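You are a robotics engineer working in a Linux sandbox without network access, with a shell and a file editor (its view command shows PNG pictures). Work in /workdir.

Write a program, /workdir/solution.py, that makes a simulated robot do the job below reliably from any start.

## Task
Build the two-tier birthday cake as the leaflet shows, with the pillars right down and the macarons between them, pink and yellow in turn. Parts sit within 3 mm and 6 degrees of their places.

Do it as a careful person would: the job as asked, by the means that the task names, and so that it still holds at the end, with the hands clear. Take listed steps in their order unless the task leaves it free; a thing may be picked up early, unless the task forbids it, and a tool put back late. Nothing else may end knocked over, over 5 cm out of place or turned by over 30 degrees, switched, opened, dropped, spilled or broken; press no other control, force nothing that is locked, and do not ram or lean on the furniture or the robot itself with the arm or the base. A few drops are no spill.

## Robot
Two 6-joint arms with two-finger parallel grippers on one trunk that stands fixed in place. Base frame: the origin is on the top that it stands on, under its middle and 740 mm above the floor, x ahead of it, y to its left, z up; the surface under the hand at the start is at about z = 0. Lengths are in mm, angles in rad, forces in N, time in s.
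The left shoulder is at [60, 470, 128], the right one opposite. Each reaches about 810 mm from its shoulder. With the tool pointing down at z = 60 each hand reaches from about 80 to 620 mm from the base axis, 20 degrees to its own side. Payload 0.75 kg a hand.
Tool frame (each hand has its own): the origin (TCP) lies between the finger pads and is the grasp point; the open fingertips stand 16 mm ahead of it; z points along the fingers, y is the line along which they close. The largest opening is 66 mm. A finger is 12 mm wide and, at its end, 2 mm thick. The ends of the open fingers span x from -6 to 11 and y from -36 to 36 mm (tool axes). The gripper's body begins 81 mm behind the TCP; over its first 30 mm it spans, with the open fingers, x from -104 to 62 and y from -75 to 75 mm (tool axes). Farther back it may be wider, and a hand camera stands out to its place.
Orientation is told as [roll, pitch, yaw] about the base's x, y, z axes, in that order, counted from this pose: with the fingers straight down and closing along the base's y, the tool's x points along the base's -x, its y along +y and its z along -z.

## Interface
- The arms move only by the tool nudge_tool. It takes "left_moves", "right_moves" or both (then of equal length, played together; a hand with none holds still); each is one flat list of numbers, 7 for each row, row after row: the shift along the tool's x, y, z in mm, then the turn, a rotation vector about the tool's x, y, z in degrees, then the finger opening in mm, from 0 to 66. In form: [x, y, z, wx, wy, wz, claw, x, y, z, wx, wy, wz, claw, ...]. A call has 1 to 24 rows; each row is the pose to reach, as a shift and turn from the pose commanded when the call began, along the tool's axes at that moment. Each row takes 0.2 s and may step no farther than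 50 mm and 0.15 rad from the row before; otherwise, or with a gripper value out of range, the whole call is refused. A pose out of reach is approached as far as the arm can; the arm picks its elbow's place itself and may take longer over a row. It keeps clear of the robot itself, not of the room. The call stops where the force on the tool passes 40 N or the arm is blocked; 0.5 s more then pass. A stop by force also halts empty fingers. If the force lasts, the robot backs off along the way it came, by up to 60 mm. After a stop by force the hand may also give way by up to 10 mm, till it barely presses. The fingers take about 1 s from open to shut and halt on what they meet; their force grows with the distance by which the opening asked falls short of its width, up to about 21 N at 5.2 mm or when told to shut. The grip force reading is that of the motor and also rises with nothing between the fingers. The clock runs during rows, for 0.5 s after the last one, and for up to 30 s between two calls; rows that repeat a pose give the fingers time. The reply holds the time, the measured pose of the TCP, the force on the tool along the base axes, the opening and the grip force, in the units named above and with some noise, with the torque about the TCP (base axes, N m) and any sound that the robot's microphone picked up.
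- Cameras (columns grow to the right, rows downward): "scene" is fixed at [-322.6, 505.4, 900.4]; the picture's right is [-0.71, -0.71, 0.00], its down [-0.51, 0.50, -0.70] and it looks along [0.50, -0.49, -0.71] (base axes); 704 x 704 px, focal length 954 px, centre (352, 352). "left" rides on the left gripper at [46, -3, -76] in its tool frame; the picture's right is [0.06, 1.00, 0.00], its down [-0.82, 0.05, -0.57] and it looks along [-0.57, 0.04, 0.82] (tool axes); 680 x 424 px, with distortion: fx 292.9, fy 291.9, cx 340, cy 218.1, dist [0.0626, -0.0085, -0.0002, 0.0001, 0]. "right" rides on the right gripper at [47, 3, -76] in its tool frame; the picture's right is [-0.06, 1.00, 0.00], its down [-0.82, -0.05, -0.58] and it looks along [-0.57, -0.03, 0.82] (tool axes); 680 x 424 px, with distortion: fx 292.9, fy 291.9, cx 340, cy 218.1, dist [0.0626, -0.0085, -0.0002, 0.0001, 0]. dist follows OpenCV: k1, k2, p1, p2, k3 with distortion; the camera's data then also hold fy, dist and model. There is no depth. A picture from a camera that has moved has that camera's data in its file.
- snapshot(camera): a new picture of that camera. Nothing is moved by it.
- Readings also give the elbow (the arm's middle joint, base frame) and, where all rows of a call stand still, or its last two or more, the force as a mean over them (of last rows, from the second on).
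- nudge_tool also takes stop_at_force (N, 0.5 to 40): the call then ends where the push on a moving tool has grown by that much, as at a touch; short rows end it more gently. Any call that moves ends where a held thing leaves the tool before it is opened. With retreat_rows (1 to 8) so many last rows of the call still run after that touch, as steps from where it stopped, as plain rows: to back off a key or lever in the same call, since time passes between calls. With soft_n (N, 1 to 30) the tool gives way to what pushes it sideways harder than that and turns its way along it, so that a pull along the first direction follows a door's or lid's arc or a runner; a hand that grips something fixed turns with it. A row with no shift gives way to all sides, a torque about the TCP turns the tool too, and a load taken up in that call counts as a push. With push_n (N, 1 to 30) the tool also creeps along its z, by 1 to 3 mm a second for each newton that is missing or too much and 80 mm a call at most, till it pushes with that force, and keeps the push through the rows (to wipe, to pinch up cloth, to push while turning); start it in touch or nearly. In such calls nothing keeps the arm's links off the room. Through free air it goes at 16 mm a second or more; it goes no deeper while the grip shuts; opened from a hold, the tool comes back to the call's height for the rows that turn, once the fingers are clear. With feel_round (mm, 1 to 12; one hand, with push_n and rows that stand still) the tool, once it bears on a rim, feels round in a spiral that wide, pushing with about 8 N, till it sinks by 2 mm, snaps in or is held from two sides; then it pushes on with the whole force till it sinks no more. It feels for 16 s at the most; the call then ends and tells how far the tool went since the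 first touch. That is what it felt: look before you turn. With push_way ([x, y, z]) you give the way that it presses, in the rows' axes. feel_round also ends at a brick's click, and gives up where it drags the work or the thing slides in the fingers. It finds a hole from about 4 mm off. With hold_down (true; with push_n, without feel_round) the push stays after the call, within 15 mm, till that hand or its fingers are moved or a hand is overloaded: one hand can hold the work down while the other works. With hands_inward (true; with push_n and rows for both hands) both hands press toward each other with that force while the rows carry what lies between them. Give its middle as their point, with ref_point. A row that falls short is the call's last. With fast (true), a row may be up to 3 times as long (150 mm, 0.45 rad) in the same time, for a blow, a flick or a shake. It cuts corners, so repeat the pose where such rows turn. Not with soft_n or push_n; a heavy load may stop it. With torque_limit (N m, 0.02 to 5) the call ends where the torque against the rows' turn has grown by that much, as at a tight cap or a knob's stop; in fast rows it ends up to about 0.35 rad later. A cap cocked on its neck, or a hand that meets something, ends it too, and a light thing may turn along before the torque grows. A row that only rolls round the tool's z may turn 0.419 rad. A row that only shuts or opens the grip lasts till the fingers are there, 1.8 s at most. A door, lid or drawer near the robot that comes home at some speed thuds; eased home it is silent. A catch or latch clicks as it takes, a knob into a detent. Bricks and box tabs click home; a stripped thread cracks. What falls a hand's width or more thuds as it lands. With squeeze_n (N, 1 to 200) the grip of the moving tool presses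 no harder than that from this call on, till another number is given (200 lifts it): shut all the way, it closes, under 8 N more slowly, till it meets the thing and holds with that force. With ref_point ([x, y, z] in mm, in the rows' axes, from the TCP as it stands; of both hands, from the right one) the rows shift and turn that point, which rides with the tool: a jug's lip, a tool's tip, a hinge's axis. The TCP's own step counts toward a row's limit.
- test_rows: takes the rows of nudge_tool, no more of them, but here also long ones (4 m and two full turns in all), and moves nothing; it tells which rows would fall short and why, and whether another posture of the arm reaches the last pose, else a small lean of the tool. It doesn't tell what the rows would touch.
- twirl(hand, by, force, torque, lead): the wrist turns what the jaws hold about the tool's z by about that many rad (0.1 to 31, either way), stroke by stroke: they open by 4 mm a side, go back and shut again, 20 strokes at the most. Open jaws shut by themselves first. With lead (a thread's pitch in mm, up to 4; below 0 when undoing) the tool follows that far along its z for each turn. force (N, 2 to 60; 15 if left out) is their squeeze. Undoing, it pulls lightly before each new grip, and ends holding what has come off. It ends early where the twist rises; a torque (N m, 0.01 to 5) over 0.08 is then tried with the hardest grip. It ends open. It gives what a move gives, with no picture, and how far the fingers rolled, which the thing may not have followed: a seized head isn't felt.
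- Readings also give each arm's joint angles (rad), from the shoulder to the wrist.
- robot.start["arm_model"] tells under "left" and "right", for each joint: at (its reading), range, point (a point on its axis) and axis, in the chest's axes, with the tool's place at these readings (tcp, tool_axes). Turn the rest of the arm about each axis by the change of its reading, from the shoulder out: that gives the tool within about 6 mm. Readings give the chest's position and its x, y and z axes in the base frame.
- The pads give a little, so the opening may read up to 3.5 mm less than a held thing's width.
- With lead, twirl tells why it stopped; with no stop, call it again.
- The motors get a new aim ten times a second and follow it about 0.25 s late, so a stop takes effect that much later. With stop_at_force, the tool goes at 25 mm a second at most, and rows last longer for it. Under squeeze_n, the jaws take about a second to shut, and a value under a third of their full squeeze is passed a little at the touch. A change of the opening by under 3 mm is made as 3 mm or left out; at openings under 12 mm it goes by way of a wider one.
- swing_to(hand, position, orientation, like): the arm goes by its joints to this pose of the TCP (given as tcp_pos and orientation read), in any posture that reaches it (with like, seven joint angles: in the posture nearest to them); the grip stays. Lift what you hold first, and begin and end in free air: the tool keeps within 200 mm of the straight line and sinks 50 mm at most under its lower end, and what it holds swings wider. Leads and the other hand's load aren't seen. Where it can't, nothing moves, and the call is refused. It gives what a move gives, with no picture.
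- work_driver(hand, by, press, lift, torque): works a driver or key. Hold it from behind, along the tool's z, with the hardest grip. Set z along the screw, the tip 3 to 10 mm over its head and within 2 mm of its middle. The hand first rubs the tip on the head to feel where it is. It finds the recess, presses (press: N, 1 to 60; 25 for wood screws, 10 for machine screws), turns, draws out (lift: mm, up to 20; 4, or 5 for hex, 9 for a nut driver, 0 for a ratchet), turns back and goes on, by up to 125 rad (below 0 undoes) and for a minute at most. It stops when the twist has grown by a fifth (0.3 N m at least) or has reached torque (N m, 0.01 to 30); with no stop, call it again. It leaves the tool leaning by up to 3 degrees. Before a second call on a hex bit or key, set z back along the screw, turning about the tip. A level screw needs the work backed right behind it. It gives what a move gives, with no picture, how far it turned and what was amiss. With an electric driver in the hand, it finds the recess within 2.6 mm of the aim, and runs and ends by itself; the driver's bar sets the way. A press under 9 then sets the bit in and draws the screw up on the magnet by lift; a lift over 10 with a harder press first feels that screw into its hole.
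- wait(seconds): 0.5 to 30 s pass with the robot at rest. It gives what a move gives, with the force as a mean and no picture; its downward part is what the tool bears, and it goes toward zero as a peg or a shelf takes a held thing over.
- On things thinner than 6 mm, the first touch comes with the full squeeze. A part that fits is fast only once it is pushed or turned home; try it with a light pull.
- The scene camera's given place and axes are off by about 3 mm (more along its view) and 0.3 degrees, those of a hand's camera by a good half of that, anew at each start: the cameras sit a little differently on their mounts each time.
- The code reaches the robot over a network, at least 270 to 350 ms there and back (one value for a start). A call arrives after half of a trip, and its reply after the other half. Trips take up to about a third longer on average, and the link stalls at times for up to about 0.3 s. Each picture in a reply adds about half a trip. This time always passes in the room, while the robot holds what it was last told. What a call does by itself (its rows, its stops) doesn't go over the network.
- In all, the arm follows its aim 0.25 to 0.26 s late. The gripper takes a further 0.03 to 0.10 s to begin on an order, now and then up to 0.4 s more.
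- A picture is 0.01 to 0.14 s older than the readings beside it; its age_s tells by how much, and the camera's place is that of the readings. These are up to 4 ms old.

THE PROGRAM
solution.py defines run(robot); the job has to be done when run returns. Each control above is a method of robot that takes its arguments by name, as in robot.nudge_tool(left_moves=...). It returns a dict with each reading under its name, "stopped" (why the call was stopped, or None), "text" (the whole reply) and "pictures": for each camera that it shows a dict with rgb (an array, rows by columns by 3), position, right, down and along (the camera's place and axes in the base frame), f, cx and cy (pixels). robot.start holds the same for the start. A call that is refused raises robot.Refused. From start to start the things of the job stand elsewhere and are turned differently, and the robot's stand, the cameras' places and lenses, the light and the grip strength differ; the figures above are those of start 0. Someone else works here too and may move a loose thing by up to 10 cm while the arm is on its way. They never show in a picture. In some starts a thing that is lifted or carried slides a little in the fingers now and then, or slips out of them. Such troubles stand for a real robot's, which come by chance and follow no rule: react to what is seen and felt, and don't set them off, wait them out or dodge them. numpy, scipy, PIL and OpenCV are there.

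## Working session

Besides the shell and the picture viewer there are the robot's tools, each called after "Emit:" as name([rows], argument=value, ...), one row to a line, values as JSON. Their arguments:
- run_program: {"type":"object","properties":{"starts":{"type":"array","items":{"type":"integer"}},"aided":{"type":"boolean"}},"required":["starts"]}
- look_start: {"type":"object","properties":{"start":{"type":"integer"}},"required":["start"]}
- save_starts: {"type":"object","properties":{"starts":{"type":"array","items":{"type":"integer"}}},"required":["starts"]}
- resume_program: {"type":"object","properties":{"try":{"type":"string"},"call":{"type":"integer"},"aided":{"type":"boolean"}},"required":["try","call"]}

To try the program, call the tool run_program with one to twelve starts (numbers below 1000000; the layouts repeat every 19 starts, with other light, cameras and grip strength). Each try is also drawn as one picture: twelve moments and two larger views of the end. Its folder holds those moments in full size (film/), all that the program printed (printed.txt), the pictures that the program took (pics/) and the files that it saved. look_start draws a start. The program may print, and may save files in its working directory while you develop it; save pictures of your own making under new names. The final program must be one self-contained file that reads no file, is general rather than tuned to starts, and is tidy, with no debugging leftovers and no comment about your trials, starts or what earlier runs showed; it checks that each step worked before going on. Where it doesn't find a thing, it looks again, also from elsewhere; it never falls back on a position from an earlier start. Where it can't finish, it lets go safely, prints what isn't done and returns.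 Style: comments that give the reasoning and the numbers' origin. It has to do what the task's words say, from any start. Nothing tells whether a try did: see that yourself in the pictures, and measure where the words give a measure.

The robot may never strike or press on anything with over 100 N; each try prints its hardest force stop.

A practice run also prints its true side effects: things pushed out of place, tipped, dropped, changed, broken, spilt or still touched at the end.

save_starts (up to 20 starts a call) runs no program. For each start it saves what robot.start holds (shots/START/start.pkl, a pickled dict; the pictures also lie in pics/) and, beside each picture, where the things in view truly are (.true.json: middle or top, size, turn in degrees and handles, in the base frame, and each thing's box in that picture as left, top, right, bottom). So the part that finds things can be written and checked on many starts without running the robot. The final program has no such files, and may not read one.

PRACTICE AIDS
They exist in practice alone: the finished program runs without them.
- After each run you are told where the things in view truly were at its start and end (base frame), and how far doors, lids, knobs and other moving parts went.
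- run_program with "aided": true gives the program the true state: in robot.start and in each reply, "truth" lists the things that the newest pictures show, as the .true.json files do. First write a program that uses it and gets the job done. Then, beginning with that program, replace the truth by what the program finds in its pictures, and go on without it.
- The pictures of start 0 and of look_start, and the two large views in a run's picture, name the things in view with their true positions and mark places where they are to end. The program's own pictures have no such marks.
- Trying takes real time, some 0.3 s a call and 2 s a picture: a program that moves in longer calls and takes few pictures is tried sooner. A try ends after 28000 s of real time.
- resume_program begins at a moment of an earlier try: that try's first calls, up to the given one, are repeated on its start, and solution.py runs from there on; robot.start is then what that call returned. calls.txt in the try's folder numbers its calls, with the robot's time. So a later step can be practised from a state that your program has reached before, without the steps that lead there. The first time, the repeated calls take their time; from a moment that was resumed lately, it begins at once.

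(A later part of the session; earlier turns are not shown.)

```bash
cd /workdir; cat src/55_grips.py src/60_find.py
```

```text
# ------------------------------------------------------------------------------------------------
# Choosing how to hold a part. A grip is the tool's pose in the part's frame.
# ------------------------------------------------------------------------------------------------

HOVER = 14.0          # a part stays this far over its seat's rim while its pose is measured
STAND_OFF = 45.0      # the fingers come in, and go out, along their own line for this way
LOOK_OFF = 100.0      # from this far back they pass over anything that may have been put there
PLAY = 10.0           # how much wider than a part the fingers open next to other things
RIM_IN_HAND = np.array([PAD[0], 0, -2.4])      # 19 mm deep: the upper finger ends 4.6 mm from the cake
OFF_THE_PLATE = 26.0
ENOUGH_GAP = 10.0     # more clearance than this earns a grip nothing more


def pinch(point, axes):
    return pose(point - axes @ PAD, axes)


def rod_grips(shape):
    """Where the fingers meet nothing but the stretch of the rod that they hold."""
    room = Room([Thing(shape, pose(1000 * UP))])
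    grips = [pinch(UP * height, tool_axes(np.radians(spin), np.radians(lean)))
             for height in shape.holds for spin in ((0, 90) if shape is STAR else (0,))
             for lean in (-60, -45, 0, 15, 30, 45, 58, 75, 90)]
    return [grip for grip in grips if room.gap(moved(shifted(grip, 1000 * UP), hand_balls(shape.width + 4))) > 1.2]


def lowest_finger(tool):
    return apply(tool, finger_corners(FINGER_ROOM[:1], 20, 1))[:, 2].min()


def macaron_grips():
    """The fingers' ends at the lower shell, 5 mm up, so that they stay off the cake."""
    grips = [pinch(UP * 12, tool_axes(0, np.radians(lean))) for lean in (-20, 0, 15, 30, 42)]
    return [backed(grip, (5 - lowest_finger(grip)) / -grip[2, 2]) for grip in grips]


def plate_grips():
    """From the side, between two sockets: one finger under the plate, the other on its rim.

    The tier is soft. Pinching the upright rim would bear its weight on a lever of a few mm and crush
    it; this way the lever is the depth of the grip, and the fingers press with about 7 N.
    """
    grips = []
    for way, roll in itertools.product(np.radians((0, -15, 15)), (1, -1)):
        ahead = heading(way)
        axes = np.transpose([roll * np.cross(UP, ahead), roll * UP, ahead])
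        grips.append(pose(UP * RIM_TOP / 2 - ahead * (PLATE_RADIUS - RIM / 2) - axes @ RIM_IN_HAND, axes))
    return grips


def lifting(level):
    """The tool's poses that take the plate off its ring, for the level pose that would hold it there.

    Held level, the hand's rail would be in the work top. So it starts dipped, and comes level as it
    rises; the rim rolls 2 mm deeper into the fingers meanwhile. The fingers shut 1.5 mm above the
    rim's middle, so that the lower one meets the plate first and the upper one cannot tip it.
    """
    rim, across = apply(level, RIM_IN_HAND), np.cross(UP, level[:3, 2])
    tools = []
    for rise, dip in ((0, 20), (6, 17), (12, 13), (18, 9), (26, 5), (40, 0)):
        axes = turn(across * np.radians(dip)) @ level[:3, :3]
        tools.append(pose(rim + UP * (rise + 1.5) - axes @ (RIM_IN_HAND + [0, 0, 1.75]), axes))
    return tools


def level_way(start, goal):
    """Corners that lead up, across and down."""
    height = max(start[2, 3], goal[2, 3]) + 12
    return [shifted(tool, UP * (height - tool[2, 3])) for tool in (start, goal)] + [goal]


def grips_of(shape):
    return rod_grips(shape) if shape in RODS else plate_grips() if shape is TIER else macaron_grips()


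def open_for(shape):
    """The opening with which the fingers come in."""
    return shape.width + (11.5 if shape is TIER else 18)


def spun(shape, frame):
    """The frames in which the part is the same as in this one."""
    return [frame @ pose(axes=about_z(spin)) for spin in np.radians(range(0, 360, shape.spin))]


def nearest(frames, frame):
    return max(frames, key=lambda other: np.trace(other[:3, :3].T @ frame[:3, :3]))


def is_lying(frame):
    return frame[2, 2] < 0.5


def firmness(shape, grip):
    """A part is steered best when it is held low, and seen by the hand's camera at a small lean."""
    lean = np.arctan2(-grip[2, 0], -grip[2, 2])
    if shape in RODS:
        return -1.5 * abs(lean - 0.5) - 0.02 * (apply(grip, PAD)[2] - shape.spike)
    return -2 * abs(lean - 0.1)


def ease(arm, room, stations):
    """How well an arm fits at (tool pose, opening) stations: their least clearance, less its strain."""
    postures = []
    for tool, _ in stations:
        postures.append(arm.posture(tool))
        if postures[-1] is None or np.abs(postures[-1] - postures[-2:][0]).max() > 1.0:
            return -np.inf
    gap = ENOUGH_GAP
    for angles, (_, opening) in zip(postures, stations):
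        gap = min(gap, room.gap(arm_balls(arm, angles, opening)))
        if gap < 1.0:
            return -np.inf
    # Small moves come out coarse near the straight wrist, and with the wrist rolled far round.
    first = postures[0]
    return gap - 6 * max(0.0, 0.7 - min(angles[4] for angles in postures)) - 0.5 * abs(first[3]) - 0.2 * abs(first[5])


def taking(thing, grip):
    """The tool's pose for a grip, drawn back where the fingers would go into what the part lies on."""
    tool, level = thing.frame() @ grip, CAKE_TOP * (getattr(thing.holder, "shape", None) is CAKE)
    return backed(tool, max(0.0, level + 0.5 - lowest_finger(tool)) / max(-tool[2, 2], 0.3))


def raised(tool):
    """Fingers that are meant to come near to what a part lies on are judged higher up."""
    return shifted(tool, 7 * UP)


def best_pick(arm, room, thing, grip):
    """The ease and the tool's pose of the best way round to take a part with this grip."""
    shape, choices = thing.shape, []
    for frame in spun(shape, np.eye(4)):
        tool, wide = taking(thing, frame @ grip), open_for(shape)
        stations = [(backed(tool, STAND_OFF), wide), (backed(tool, LOOK_OFF), wide)]
        if is_lying(thing.frame()):
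            if abs(tool[2, 1]) < 0.13 and tool[2, 2] < -0.6:
                choices.append((ease(arm, room, [(raised(tool), wide)] + stations) + 4 * tool[2, 2] ** 2 - 4, tool))
        else:
            stations = [(tool if shape.spike else raised(tool), wide), (shifted(tool, UP * (shape.spike + 20)), shape.width)] + stations
            choices.append((ease(arm, room, stations), tool))
    return best(choices)


def best_setting(arm, room, shape, seat, grip):
    """The ease and the part's pose of the best way round to set it down with this grip."""
    choices = []
    for frame in spun(shape, seat):
        tool, rise, wide = frame @ grip, shape.spike + HOVER, shape.width + PLAY
        stations = [(tool if shape.spike else raised(tool), wide), (shifted(tool, UP * rise), shape.width + 2),
                    (backed(tool, STAND_OFF), wide), (shifted(tool, UP * (rise + 7) / 2), shape.width + 2)]
        choices.append((ease(arm, room, stations), frame))
    return best(choices)


def best_carrying(arm, room, frame, seat):
    """The ease and the grip with which an arm best takes the tier from this pose to its seat."""
    choices = []
    for grip in plate_grips():
        for start in spun(TIER, frame):
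            lift, end = lifting(start @ grip), nearest(spun(TIER, seat), start) @ grip
            high, over, _ = level_way(lift[-1], shifted(end, UP * (TIER.spike + HOVER)))
            tools = [backed(lift[0], LOOK_OFF), lift[0], lift[-1], *(between(high, over, k / 4) for k in range(5)),
                     end, backed(end, OFF_THE_PLATE)]
            score = ease(arm, room, [(tool, open_for(TIER)) for tool in tools]) - 4 * abs(grip[1, 2])
            choices.append((score, inverse(frame) @ start @ grip))
    return best(choices)


def hands_apart(shape, giving, getting):
    """The least clearance between two hands that hold the same rod, each opening in its turn."""
    gaps = []
    for giver, taker in ((shape.width, open_for(shape)), (shape.width + PLAY, shape.width)):
        gaps.append(apart(moved(giving, hand_balls(giver)), moved(getting, hand_balls(taker))))
    return min(gaps)


def best_meeting(giver, taker, room, shape, giving, getting):
    """Where in the air two arms can both hold a rod: the ease, and the poses of both tools."""
    found = NONE
    for grip in (frame @ getting for frame in spun(shape, np.eye(4))[::1 if shape is STAR else 3]):
        gap = hands_apart(shape, giving, grip) if giving[:3, 2] @ grip[:3, 2] < 0.35 else 0
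        if gap < 3:
            continue
        # Both hands lean alike, each toward its own shoulder.
        across = unit(grip[:3, 2] - giving[:3, 2]) * np.sign(giver.shoulder[1])
        up = -unit(grip[:3, 2] + giving[:3, 2] - 1e-3 * UP)
        level = pose(apply(giving, PAD), squared_up(np.transpose([np.cross(across, up), across, up])))
        for x, z, tip in itertools.product((170, 230, 290), (230, 290, 350), (-0.6, 0, 0.6)):
            frame = pose([x, 0, z], turn([0, tip, 0])) @ inverse(level)
            first, second = frame @ giving, frame @ grip
            score = min(gap, 8) - 8 - z / 200 + ease(giver, room, [(first, 30), (backed(first, STAND_OFF), 30)])
            if score > found[0]:
                score += ease(taker, room, [(second, 30), (backed(second, LOOK_OFF), 30)]) - ENOUGH_GAP
                score += min(room.gap(moved(frame, thing_balls(shape))) - 35, 0)
                found = best([found, (score, (first, second))])
    return found


# ------------------------------------------------------------------------------------------------
# Finding things. The pictures are cast onto levels above the work top: a thing shows where its
# colour, from all sides, fills its footprint and not the surroundings. Its outline then confirms it.
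# ------------------------------------------------------------------------------------------------

CELL = 3.0
CELLS = np.stack(np.meshgrid(np.arange(-90, 780, CELL), np.arange(-660, 661, CELL), [0.0], indexing="ij"), -1)[:, :, 0]
SURROUND = 12.0


def chart(views, kind, height):
    """How much each cell of a level looks like a kind of thing, on average over the views that show it."""
    total, count = 0, 0
    for view in views:
        pixels = view.project(CELLS + UP * height)
        seen = view.shows(pixels)
        total, count = total + seen * likeness(kind, view.sample(pixels)), count + seen
    return (total / np.maximum(count, 1.5)).astype(np.float32)


def stencil(bodies):
    """Weights around the origin: together one on the bodies' footprint, and minus one around it."""
    middle = int((max(np.abs(corners[:, :2]).max() for corners in bodies) + 2 * SURROUND) / CELL)
    inside = np.zeros((2 * middle + 1,) * 2, np.uint8)
    for corners in bodies:
        cv2.fillConvexPoly(inside, cv2.convexHull(np.int32((corners[:, 1::-1] / CELL + middle) * 16)), 1, shift=4)
    away = cv2.distanceTransform(1 - inside, cv2.DIST_L2, 3) * CELL
    around = (away > CELL) & (away <= CELL + SURROUND)
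    return np.float32(inside / inside.sum() - around / around.sum())


def candidates(views, pieces, spin, near=None):
    """The poses on the work top in which these pieces show best, the best first.

    The pieces are the same again after `spin` degrees; `near` is a place and how far from it to look.
    """
    groups = {}
    for kind, corners in pieces:
        groups.setdefault(kind, []).append(corners)
    charts = {kind: chart(views, kind, np.vstack(bodies)[:, 2].mean()) for kind, bodies in groups.items()}
    yaws = np.radians(np.arange(-spin / 2, spin / 2, 7.5))
    scores = np.array([sum(cv2.filter2D(charts[kind], -1, stencil([corners @ about_z(yaw).T for corners in bodies]),
                                        borderType=cv2.BORDER_REPLICATE) for kind, bodies in groups.items()) for yaw in yaws])
    score, poses = scores.max(axis=0) / len(groups), []
    if near:
        score[np.linalg.norm((CELLS - near[0])[..., :2], axis=2) > near[1]] = 0
    top = score.max()
    while len(poses) < 6 and score.max() > max(0.05, 0.4 * top):
        cell = np.unravel_index(score.argmax(), score.shape)
        poses.append(pose(CELLS[cell], about_z(yaws[scores[:, cell[0], cell[1]].argmax()])))
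        dbg('   cand', CELLS[cell][:2], round(float(np.degrees(bearing(poses[-1][:3, 0])))), '%.2f' % score[cell])
        score[np.linalg.norm(CELLS - CELLS[cell], axis=2) < 20] = 0
    return poses


# A hand's outlooks on its own side: x, y, yaw (degrees) and lean. They are above anything that may
# stand on the work top, and each spot of it lies in at least three of the ten pictures.
OUTLOOKS = ((100, 250, 0, 0.0), (300, 220, -15, 0.05), (330, 150, -165, 0.05), (250, 230, -90, 0.1), (260, 460, -90, 0.1))
OUTLOOK_HEIGHT = 315.0
# Of a thing's outline some 80 % is found where it truly is, and under a third where it is not.
BORNE_OUT, SURELY = 0.42, 0.72
NOWHERE = pose([5000, 0, 0])


def on_top(thing, shift, spin=0.0):
    """Doubts where a thing stands, but not how high or how upright."""
    return thing.doubt([shift, shift, 0, 0, 0, spin])


def resting(shape):
    """The pose in which a loose thing rests on a level, over the origin."""
    if shape in RODS:
        tip, end = shape.lying
        return pose([-shape.long / 2, 0, tip], turn([0, np.pi / 2 + (tip - end) / shape.long, 0]) @ about_z(np.pi / 2))
    return pose(UP * RISER_TOP * (shape is TIER))


class Finder(Scene):
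    """Keeps the stock of things. Those that are known to be somewhere are in `things` too."""

    def __init__(self, robot):
        super().__init__(robot)
        self.cake, self.tier, self.riser = (Thing(shape, NOWHERE) for shape in (CAKE, TIER, RISER))
        self.stock = [self.cake, Thing(LEAFLET, NOWHERE), self.tier]
        for shape in BLOCKS:
            block = Thing(shape, NOWHERE)
            self.stock += [block] + [Thing(shape.rod, NOWHERE @ pose([slot, 0, ROD_FOOT]), block) for slot in shape.slots]
        self.stock += [Thing(shape, NOWHERE) for shape in (STAR, *MACARONS.values(), *MACARONS.values())]
        self.surveys = 0

    def riders(self, base):
        return [thing for thing in self.stock if thing.holder is base]

    def survey(self):
        """Pictures of the whole work top; each survey takes them from somewhat other places."""
        views = []
        shift, twist = 30 * heading(2.4 * self.surveys) * min(self.surveys, 1), 15 * np.sin(2.0 * self.surveys)
        self.surveys += 1
        for arm in self.arms:
            side = np.sign(arm.shoulder[1])
            for x, y, yaw, lean in OUTLOOKS:
                axes = tool_axes(side * np.radians(yaw + twist), lean)
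                if self.try_travel(arm, pose(shift + [x, side * y, OUTLOOK_HEIGHT], axes)):
                    views.append(self.look(arm))
            self.rest(arm)
        return views

    def test(self, views, thing, shift, reaches):
        """Fits a thing and what rides on it, whatever earlier tests did to the views. Returns how well they agree."""
        group = [thing] + [rider for rider in self.riders(thing) if rider in self.things or thing not in self.things]
        for view in views:
            view.error.value[:] = 0
        on_top(thing, shift, 0.01 * shift * (thing.shape.spin > 15 or is_lying(thing.frame())))
        tally = self.match(views, group, reaches)
        # What is known and hidden is taken to be still there.
        scores = [agreement(tally, member, BORNE_OUT * (member in self.things)) for member in group]
        dbg('      test', thing.shape.name, thing.place, '%.0f' % np.degrees(bearing(thing.frame()[:3, 0])), np.round(scores, 2))
        return (scores[0] + np.mean(scores)) / 2

    def sightings(self, views, thing):
        """Where a thing may be: on the work top, or a small part on the large cake. Poses and holders."""
        shape, rest = thing.shape, resting(thing.shape)
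        marks = shape.marks + [(rod.pieces[0][0], apply(rod.local, rod.pieces[0][1]))
                               for rod in self.riders(thing) if shape in BLOCKS]
        places = [(None, rest, shape.whereabouts)]
        if shape in RODS or shape in MACARONS.values():
            places.append((self.cake, shifted(rest, UP * CAKE_TOP), (self.cake.place, 96)))
        for base, rest, near in places:
            others = [other for other in self.things if other is not base and thing not in other.holders]
            pieces = [(kind, apply(rest, corners)) for kind, corners in marks]
            for frame in candidates([view.without(others) for view in views], pieces, 360 if shape in RODS else shape.spin, near):
                yield frame @ rest, base

    def take_stock(self, views):
        """Checks that each thing is where it was, and seeks it if that is in doubt."""
        for thing in self.stock:
            if thing.holder is not None and thing.holder not in self.things:
                continue        # it is in a hand, or will be found with its holder
            found, before = NONE, thing.frame()
            if thing in self.things or thing.holder:
                # A part in its seat is far more likely there than anywhere else, and was measured better from near.
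                score = self.test(views, thing, 3, (8, 4, 2)) + 0.25 * (thing.holder is not None)
                found = (score, (before if thing.holder else thing.frame(), thing.holder))
            self.things = [other for other in self.things if other is not thing]
            squash = thing.error.value[6]
            for frame, base in self.sightings(views, thing) if found[0] < SURELY else ():
                thing.put(frame, base)
                score = self.test(views, thing, 8, (16, 8, 4, 2))
                # Of the turns that look alike, it keeps the one nearest to what it had.
                found = best([found, (score, (nearest(spun(thing.shape, thing.frame()), before), base))])
                if found[0] >= SURELY:
                    break
            if found[0] > BORNE_OUT:
                thing.put(*found[1], squash)
                self.things.append(thing)
            else:
                dbg('   LOST', thing.shape.name, found[0])
                thing.put(NOWHERE)
        if self.tier in self.things and self.tier.holder is None:
            self.riser.put(shifted(self.tier.frame(), -UP * RISER_TOP))
            self.things = list(dict.fromkeys(self.things + [self.riser]))

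    def learn_fingers(self, view):
        """The fingers' ends are in each picture; they tell how the camera sits against them."""
        arm, view = view.arm, view.without([])
        view.blocked[:] = 0
        ends = Shape("fingers", [("black", finger_corners(FINGER, view.gap, side)) for side in (-1, 1)], [])
        fingers = Thing(ends, arm.tool, arm).doubt([0.3, 0.05, 0.3, 0, 0, 0], arm.tool[:3, :3])
        fit([view], [fingers], (10, 6, 3, 2), [arm.calibration])

    def balance(self, arm, views):
        """Most of what a survey sees in front of the robot is the grey work top."""
        cells = CELLS[50:190:4, 90:350:4]
        colours = [view.sample(view.project(cells), np.float32(view.raw))[view.shows(view.project(cells))] for view in views]
        arm.gain = 128 / np.median(np.vstack(colours), axis=0)
        for view in views:
            view.balance(arm.gain)

    def circle(self, target, slants, distances):
        """Views of a point by both arms, at these (swing, tilt) from each shoulder's way to it and from above."""
        views = []
        for arm, (swing, tilt) in itertools.product(self.arms, slants):
            self.rest(self.other(arm))
            wanted = heading(bearing(target - arm.shoulder) + swing) * np.sin(tilt) - UP * np.cos(tilt)
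            if self.post(arm, target, lambda sight: 12 * sight @ wanted, distances):
                views.append(self.look(arm))
        return views

    def get_bearings(self):
        """Finds the things, and with them how far the arms truly are from their readings.

        At first the pictures are off by centimetres, and only the large blue cake cannot be mistaken.
        """
        views = self.survey()
        for arm in self.arms:
            own = [view for view in views if view.arm is arm]
            if not own:
                raise Trouble(f"the {arm.side} hand cannot look around")
            arm.calibration = Unknown(USUAL_CALIBRATION, CALIBRATION_SPREAD)
            self.balance(arm, own)
            self.learn_fingers(own[0])
        calibrations = [arm.calibration for arm in self.arms]
        beliefs = [calibration.cov for calibration in calibrations]
        glaze = Shape("glaze", CAKE.pieces[:1], [])
        blue = [on_top(Thing(glaze, frame), 20) for frame in candidates(views, glaze.pieces, 7)[:1]]
        if not blue or agreement(fit(views, blue, (36, 24, 14, 8, 5, 3), calibrations), *blue) < BORNE_OUT:
            raise Trouble("the large cake is not to be seen")
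        self.take_stock(views)
        if self.cake not in self.things:
            raise Trouble("the large cake is not to be seen")
        slants = (0, 0.8), (-1.2, 0.6), (1.2, 0.6), (0, 0.3), (0.6, 0.5), (-0.6, 1.0)
        views += self.circle(self.cake.place + UP * (CAKE_TOP + 5), slants, (230, 280))
        for calibration, cov in zip(calibrations, beliefs):
            calibration.cov = cov
        things = [thing for thing in self.things if thing.pieces and thing.shape is not LEAFLET]
        for thing in things:
            on_top(thing, *((0.5,) if thing.holder else (10, 0.1 * (thing.shape.spin > 15))))
        tally = self.match(views, things, (16, 10, 6, 4, 2), calibrations)
        dbg('bearings', [(thing.shape.name[:9], '%.2f' % agreement(tally, thing)) for thing in things])
        self.take_stock(views)
```

```bash
cd /workdir; cat src/70_skills.py
```

```text
# ------------------------------------------------------------------------------------------------
# Handling
# ------------------------------------------------------------------------------------------------

IN_HAND = np.r_[2.5, 0.6, 2.5, 0.02, 0.06, 0.02]       # in the tool's axes: the pads centre a thing in y
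WIDE_VIEW = (290, 340, 400)      # from this far a camera has all of a cake in its picture
NEAR_VIEW = (150, 190, 240, 300)
# N of squeeze. Cake and macarons dent from 7 N on, and the limit is passed by a newton or two.
SQUEEZES = {TIER: 5.0, **dict.fromkeys(MACARONS.values(), 4.0), **dict.fromkeys(RODS, 200.0)}
LEAST_GAP = 0.35        # of a held part's width; pads and soft parts give, and the opening is read at the tips
CARRIED_SQUASH = 0.19   # the tier is this much lower while it hangs in the fingers, and springs back
# Guesses at how a part has slipped: the reach of the search (px), slide (mm), swing (rad) and the odds.
SLIPS = ((10, 0, 0, 1.0), (24, 0, 0, 0.94), (24, 10, 0, 0.9), *((24, slide, swing, 0.75) for slide in (0, 10) for swing in (-0.3, 0.3)))
MOST_DROOP = 10.0       # degrees; to make up for more, the hand would have to reach into the macarons


def in_hand(thing, scale=1.0):
    """Doubts how a thing sits in the fingers: it slides on the pads and turns about them."""
    extra = np.r_[0, 0, 0, 0.05, 0, 0] if thing.shape is TIER else np.r_[0, 0, 0, 0.04, 0, 0.04] * (thing.shape is STAR)
    return thing.doubt(IN_HAND * scale + extra, thing.holder.tool[:3, :3], apply(inverse(thing.local), PAD))


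def mismatch(thing, frame, seat):
    """How far a part's pose is from its seat: its middle sideways and upward in mm, and its turn in degrees."""
    offset, middle = inverse(seat) @ frame, UP * thing.shape.long / 2
    shift = apply(offset, middle) - middle
    twist = wrap(np.degrees(bearing(offset[:3, 0])), thing.shape.spin) if thing.shape.spin > 15 else 0
    return length(shift[:2]), shift[2], np.hypot(np.degrees(np.arccos(min(offset[2, 2], 1))), twist)


def seat_on(base, seat):
    """A seat's pose in the base frame; it sinks with its base's squash."""
    return shifted(base.frame() @ seat, -UP * base.error.value[6] * (TIER_TOP - 8))


class Handler(Finder):
    """Takes parts and sets them down, looking at each step."""

    lift = None       # the tool's poses with which the tier was last lifted

    def choose_pick(self, things, seat):
        """The part, the arm and the tool's pose that serve best to fill a seat."""
        shape = things[0].shape
        grips = sorted(grips_of(shape), key=lambda grip: -firmness(shape, grip))
        room, rooms = self.room(things), {thing: self.room([thing]) for thing in things}
        settings, found = [], NONE
        near, far = sorted(self.arms, key=lambda arm: length(arm.shoulder - things[0].place))
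        for (arm, detour), grip in itertools.product(((near, 0), (far, 2)), grips):
            merit = firmness(shape, grip) - detour
            if found[0] < ENOUGH_GAP - 1.5 + merit:
                setting = best_setting(arm, room, shape, seat, grip)[0]
                settings.append((setting + merit, arm, grip))
                for thing in things if setting + merit > found[0] else ():
                    picking, tool = best_pick(arm, rooms[thing], thing, grip)
                    found = best([found, (min(setting, picking) + merit, (thing, arm, tool))])
        if found[0] < 2.5 and shape in RODS:
            # No hand can both take and set it with room to spare, so one has to pass it to the other.
            for setting, taker, getting in sorted(settings, key=lambda choice: -choice[0])[:5]:
                giver = self.other(taker)
                for giving, thing in itertools.product(grips, things):
                    if setting - 4 > found[0] and abs((apply(giving, PAD) - apply(getting, PAD))[2]) > 13:
                        picking, tool = best_pick(giver, rooms[thing], thing, giving)
                        if picking - 4 > found[0]:
                            meeting = best_meeting(giver, taker, room, shape, giving, getting)[0]
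                            found = best([found, (min(setting, picking, meeting) - 4, (thing, giver, tool))])
        if found is NONE:
            raise Trouble(f"neither hand can bring a {shape.name} to its place")
        dbg('   choice %.1f' % found[0])
        return found[1]

    def watch(self, arm, tools, targets, distances):
        """Posts the other hand's camera where it sees the targets from across this hand's own view.

        This hand will go through these poses meanwhile. Returns the arms whose cameras see the work.
        """
        helper, targets = self.other(arm), np.atleast_2d(targets)
        postures = [angles for angles in map(arm.posture, tools) if angles is not None]
        busy = np.vstack([arm_balls(arm, angles, arm.gap) for angles in (arm.angles, *postures)])
        own = heading(bearing(targets.mean(axis=0) - apply(tools[-1], arm.camera[:3, 3])))
        helper.opening = WIDE_OPEN
        if self.post(helper, targets, lambda sight: 2 * abs(np.cross(sight, own)[2]) - 2 * abs(sight[2] + 0.6), distances, busy):
            return [arm, helper]
        dbg('   NO HELPER')
        return [arm]

    # Taking and letting go

    def close_in(self, arm, thing, grip, ways, eyes):
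        """Brings the open fingers around a part, with a look at it from each of these ways back."""
        for way in ways:
            self.move(arm, backed(taking(thing, grip), way))
            on_top(thing, 3.0, 0.03 * (thing.shape is TIER or is_lying(thing.frame())))
            views = [self.look(eye) for eye in eyes]
            dbg('      close', record(self, views, [thing]))
            if agreement(self.measure(views, [thing]), thing) < BORNE_OUT:
                self.move(arm, backed(arm.tool, max(STAND_OFF - way, 1)))
                raise Trouble(f"the {thing.shape.name} is not where it was")
        tool = taking(thing, grip)
        self.move(arm, tool, step=8.0)
        self.settle(arm, tool, PAD, sideways=1.2, upright=1.5, tries=2)
        dbg('   around', apply(tool, PAD) - apply(arm.tool, PAD), self.robot.near(thing))

    def holds(self, arm, shape):
        return LEAST_GAP * shape.width < arm.read_gap < shape.width + 4

    def shut_on(self, arm, thing):
        self.grip(arm, 0, squeeze_n=SQUEEZES[thing.shape])
        if not self.holds(arm, thing.shape):
            dbg('   shut at', arm.read_gap)
            self.grip(arm, open_for(thing.shape))
            self.move(arm, backed(arm.tool, STAND_OFF), step=12.0)
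            raise Trouble(f"the fingers did not get the {thing.shape.name}")
        thing.put(thing.frame(), arm)
        arm.held = thing

    def let_go(self, arm, holder=None):
        """Opens the fingers and draws them back; the part stays with its new holder."""
        thing, arm.held = arm.held, None
        if thing.holder is arm:
            thing.put(thing.frame(), holder)
        self.grip(arm, thing.shape.width + PLAY)
        self.move(arm, backed(arm.tool, OFF_THE_PLATE if thing.shape is TIER else STAND_OFF), step=12.0)

    def gauge(self, arm, eyes, others=()):
        """Measures how a part sits in the fingers, along with other things that are in view."""
        thing, views = arm.held, [self.look(eye) for eye in eyes]
        if not self.holds(arm, thing.shape):
            raise Trouble(f"the {thing.shape.name} has slipped out")
        was, squash = thing.local, thing.error.value[6]
        dbg('      gauge', record(self, views, [thing, *others]))
        hinge, down = np.eye(3)[0 if thing.shape is TIER else 1], -arm.tool[2, :3] * [1, 0, 1]
        found, share = NONE, 0
        # Mostly it sits as it did. Slid down or swung round the pads, it has to fit better to be believed.
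        for reach, slide, swing, odds in SLIPS:
            if swing == 0 or share < 0.6:
                thing.put(arm.tool @ pose(PAD + slide * down, turn(hinge * swing)) @ pose(-PAD) @ was, arm, squash)
                tally = self.match(views, [in_hand(thing, reach / 12)], (reach, reach // 2, 4, 2))
                for view in views:
                    view.error.value = view.arm.bias.copy()
                share = max(share, agreement(tally, thing))
                count = sum(borne_out.sum() for _, borne_out in tally.values())
                found = best([found, (odds * agreement(tally, thing) * np.sqrt(count), (thing.local, reach))])
        dbg('      hyp', found[1][1], '%.2f' % share)
        thing.put(arm.tool @ (was if found[1][1] == SLIPS[0][0] else found[1][0]), arm, squash)
        tally = self.measure(views, [in_hand(thing), *others])
        dbg('      slip', apply(inverse(was) @ thing.local, apply(inverse(was), PAD)) - apply(inverse(was), PAD), np.degrees(turn_of(inverse(was) @ thing.local)), 'gap', arm.read_gap)
        if agreement(tally, thing) < 0.3:
            raise Trouble(f"the {thing.shape.name} is not to be seen in the fingers")
        return tally

    def pick(self, arm, thing, tool):
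        shape, grip = thing.shape, inverse(thing.frame()) @ tool
        self.rest(self.other(arm))
        arm.opening = open_for(shape)
        self.travel(arm, backed(tool, LOOK_OFF))
        self.close_in(arm, thing, grip, (LOOK_OFF, STAND_OFF, 14.0), [arm])
        rise = 25 if is_lying(thing.frame()) else shape.spike + 20
        self.shut_on(arm, thing)
        if not self.move(arm, shifted(arm.tool, UP * rise), step=10.0):
            raise Trouble(f"the {shape.name} did not come up")
        self.gauge(arm, [arm])

    def pick_tier(self, seat):
        tier = self.tier
        room = self.room([tier])
        choices = [(best_carrying(arm, room, tier.frame(), seat), arm) for arm in self.arms]
        (score, grip), arm = max(choices, key=lambda choice: choice[0][0] - 0.005 * length(choice[1].shoulder - tier.place))
        if grip is None:
            raise Trouble("neither hand can bring the top tier to its place")
        dbg('PICK tier', arm.side, score, np.degrees(bearing((tier.frame() @ grip)[:3, 2])), grip[2, 1], 'call', self.robot.n, self.robot.t)
        lift = lifting(tier.frame() @ grip)
        self.rest(self.other(arm))
        arm.opening = open_for(TIER)
        self.travel(arm, backed(lift[0], 70))
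        eyes = self.watch(arm, [lift[0], lift[-1]], tier.place + UP * 52, WIDE_VIEW)
        self.close_in(arm, tier, inverse(tier.frame()) @ lift[0], (70, 30), eyes)
        self.lift = lift = lifting(tier.frame() @ grip)
        self.shut_on(arm, tier)
        # The grip tightens only slowly as the weight comes on it, so the lift is slow and has a pause.
        # The rolling rim can be mistaken for a slip, which stops a call; the gauge below tells.
        for stages in (lift[1:3], lift[3:]):
            for _ in range(3):
                if self.move(arm, *[tool for tool in stages if tool[2, 3] > arm.tool[2, 3] or tool is stages[-1]], step=3.0):
                    break
            self.take(self.robot.wait(seconds=1.5))
        tier.put(arm.tool @ inverse(grip), arm, CARRIED_SQUASH)
        self.gauge(arm, eyes)
        droop = np.degrees(np.arccos(min(tier.frame()[2, 2], 1)))
        dbg('   held droop %.1f squash %.3f' % (droop, tier.error.value[6]), self.robot.near(tier))
        if droop > MOST_DROOP:
            self.put_back(arm)
            raise Trouble("the top tier hung too far down")
        return arm

    def put_back(self, arm):
        """Undoes the tier's lift. The fingers open half way down, for rolling back would wring the plate."""
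        stand = shifted(self.riser.frame(), UP * RISER_TOP)
        lift = [shifted(tool, (stand - self.lift[-1] @ self.tier.local)[:3, 3] * [1, 1, 0]) for tool in self.lift]
        self.move(arm, *level_way(arm.tool, lift[-1]), step=10.0)
        self.move(arm, *lift[-2:1:-1], step=4.0)
        arm.held = None
        self.tier.put(stand)
        self.grip(arm, 21)
        self.move(arm, *lift[1::-1], step=4.0)
        self.grip(arm, open_for(TIER))
        self.move(arm, backed(arm.tool, 70), step=8.0)

    def hand_over(self, giver, seat):
        thing, taker = giver.held, self.other(giver)
        shape, room, found = thing.shape, self.room(), NONE
        settings = [(best_setting(taker, room, shape, seat, grip)[0] + firmness(shape, grip), grip) for grip in grips_of(shape)]
        for setting, grip in sorted(settings, key=lambda choice: -choice[0]):
            if setting > found[0] and shape in RODS:
                meeting, tools = best_meeting(giver, taker, room, shape, inverse(thing.local), grip)
                found = best([found, (min(setting, meeting), tools)])
        if found is NONE:
            self.lay_aside(giver)
            raise Trouble(f"the {shape.name} cannot be set down as it is held")
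        giving, getting = found[1]
        grip = inverse(giving @ thing.local) @ getting
        dbg('HAND OVER %.1f' % found[0], giving[:3, 3], apply(grip, PAD), 'lean %.0f' % np.degrees(np.arctan2(length(grip[:2, 2]), -grip[2, 2])), 'call', self.robot.n)
        self.travel(giver, giving)
        self.gauge(giver, [giver])
        taker.opening = open_for(shape)
        self.travel(taker, backed(thing.frame() @ grip, LOOK_OFF), priority=False)
        for way in (LOOK_OFF, STAND_OFF, 16.0):
            self.move(taker, backed(thing.frame() @ grip, way))
            self.gauge(giver, self.arms)
        self.close_in(taker, thing, grip, (), ())
        self.shut_on(taker, thing)
        self.let_go(giver)
        self.gauge(taker, self.arms)
        self.rest(giver, priority=False)
        return taker

    # Setting down

    def lay_aside(self, arm):
        """Lowers a part onto a free spot of the work top, so that it does not fall when let go."""
        if arm.keeps_level:
            return self.put_back(arm)
        thing, side = arm.held, np.sign(arm.shoulder[1])
        room, found, balls = self.room(), NONE, thing_balls(thing.shape)
        for x, y, spin in itertools.product(range(120, 421, 30), range(80, 411, 30), range(-180, 180, 45)):
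            tool = pose([x, side * y, 0], about_z(np.radians(spin)) @ arm.tool[:3, :3])
            lowest = moved(tool, np.vstack([moved(thing.local, balls), hand_balls(thing.shape.width + PLAY)]))
            tool = shifted(tool, UP * (1 - (lowest[:, 2] - lowest[:, 3]).min()))
            around = room.distances(apply(tool @ thing.local, balls[:, :3])).min()
            if min(around, 110) > found[0]:
                fits = ease(arm, room, [(raised(tool), 40), (shifted(tool, 50 * UP), 40), (backed(tool, STAND_OFF), 40)])
                found = best([found, (min(around, 110) + fits - ENOUGH_GAP, tool)])
        if found is NONE:
            raise Trouble(f"there is no place to lay the {thing.shape.name} aside")
        self.travel(arm, shifted(found[1], 50 * UP))
        self.move(arm, found[1], step=5.0)
        self.let_go(arm)

    def set_down(self, arm, base, seat):
        """Puts the held part into its seat, which is a pose in the frame of the base."""
        thing = arm.held
        shape = thing.shape
        if shape is TIER:
            frame = nearest(spun(shape, seat_on(base, seat)), thing.frame())
        else:
            frame = best_setting(arm, self.room(), shape, seat_on(base, seat), inverse(thing.local))[1]
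        seat = seat @ inverse(seat_on(base, seat)) @ frame

        def tool_at(rise):
            return shifted(seat_on(base, seat), UP * rise) @ inverse(thing.local)

        def miss():
            marks = [rod.doubt([0.7, 0.7, 0.3, 0.01, 0.01, 0]) for rod in self.riders(base) if rod.shape in RODS]
            tally = self.gauge(arm, eyes, [on_top(base, 2.0, 0.01), *marks])
            if agreement(tally, base) < BORNE_OUT:
                raise Trouble(f"the {base.shape.name} is not where it was")
            dbg('   miss', np.round(mismatch(thing, thing.frame(), seat_on(base, seat)), 2), 'agree %.2f %.2f' % (agreement(tally, thing), agreement(tally, base)), self.robot.near(thing))
            return mismatch(thing, thing.frame(), seat_on(base, seat))

        if shape is TIER:
            self.rest(self.other(arm), priority=False)
            if not self.move(arm, *level_way(arm.tool, tool_at(shape.spike + HOVER)), step=10.0):
                raise Trouble(f"the {arm.side} arm was held up on its way")
        else:
            self.travel(arm, tool_at(shape.spike + HOVER))
        rim = apply(frame, UP * shape.spike)
        if shape in RODS:
            targets = rim + np.outer([2, 7, 12], UP)
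        else:
            targets = rim + (ring(60, 25, 8) if shape is TIER else ring(18, 12, 12))
        eyes = self.watch(arm, [tool_at(shape.spike + HOVER), tool_at(0)], targets, WIDE_VIEW if shape is TIER else NEAR_VIEW)
        miss()
        # Each small move ends a little differently, so what is not good enough is tried again.
        for attempt in range(8):
            over = tool_at(shape.spike + (3.5 if shape.spike else 2.5))
            self.move(arm, over, step=6.0)
            self.settle(arm, over, thing.local[:3, 3], tries=3)
            sideways, rise, angle = miss()
            tip = length((thing.place - seat_on(base, seat)[:3, 3])[:2]) if shape.spike else sideways
            if tip > 0.9 + 0.15 * attempt or angle > 2.0 + 0.2 * attempt:
                continue
            # The cake is never pressed: parts are let go just over their seat, and settle by their weight.
            if self.lower(arm, tool_at) if shape.spike else rise < 4.5:
                if shape is not TIER or miss()[1] < 3.5:
                    break
        else:
            raise Trouble(f"the {shape.name} could not be aimed at its place")
        self.let_go(arm, base)
        thing.put(nearest(spun(shape, seat_on(base, seat)), base.frame()), base, 0.02 * (shape is TIER))
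        self.check_seats([self.look(eye) for eye in eyes], base, [thing])

    def lower(self, arm, tool_at):
        """Goes down in stages. The arm is soft, so it lags where the part is held up; then it goes back."""
        spike = arm.held.shape.spike
        for rise in np.linspace(spike - 5, 1.0, int(spike / 20) + 2):
            free = self.move(arm, tool_at(rise), step=4.0)
            dbg('   lowered %.1f' % rise, arm.tool[:3, 3] - tool_at(rise)[:3, 3], arm.force, self.robot.near(arm.held))
            if not free or arm.tool[2, 3] - tool_at(rise)[2, 3] > 4.0:
                self.move(arm, tool_at(spike + 6), step=5.0)
                return False
        return True

    def check_seats(self, views, base, things):
        """Measures how parts sit in their base. One that is not there is no longer known."""
        for thing in things:
            thing.doubt([2, 2, 2, 0.04, 0.04, 0.06 * (thing.shape.spin > 15)], pivot=UP * thing.shape.spike)
        dbg('      check', record(self, views, [on_top(base, 1.5, 0.01), *things]))
        tally = self.measure(views, [on_top(base, 1.5, 0.01), *things])
        for thing in things:
            dbg('   seated', thing.shape.name, thing.local[:3, 3], np.degrees(turn_of(thing.local)), 'squash %.3f' % thing.error.value[6], 'agree %.2f %.2f' % (agreement(tally, thing), agreement(tally, base)), self.robot.near(thing))
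            if agreement(tally, thing, BORNE_OUT) < 0.3:
                raise Trouble(f"a {thing.shape.name} is not where it was put")
```

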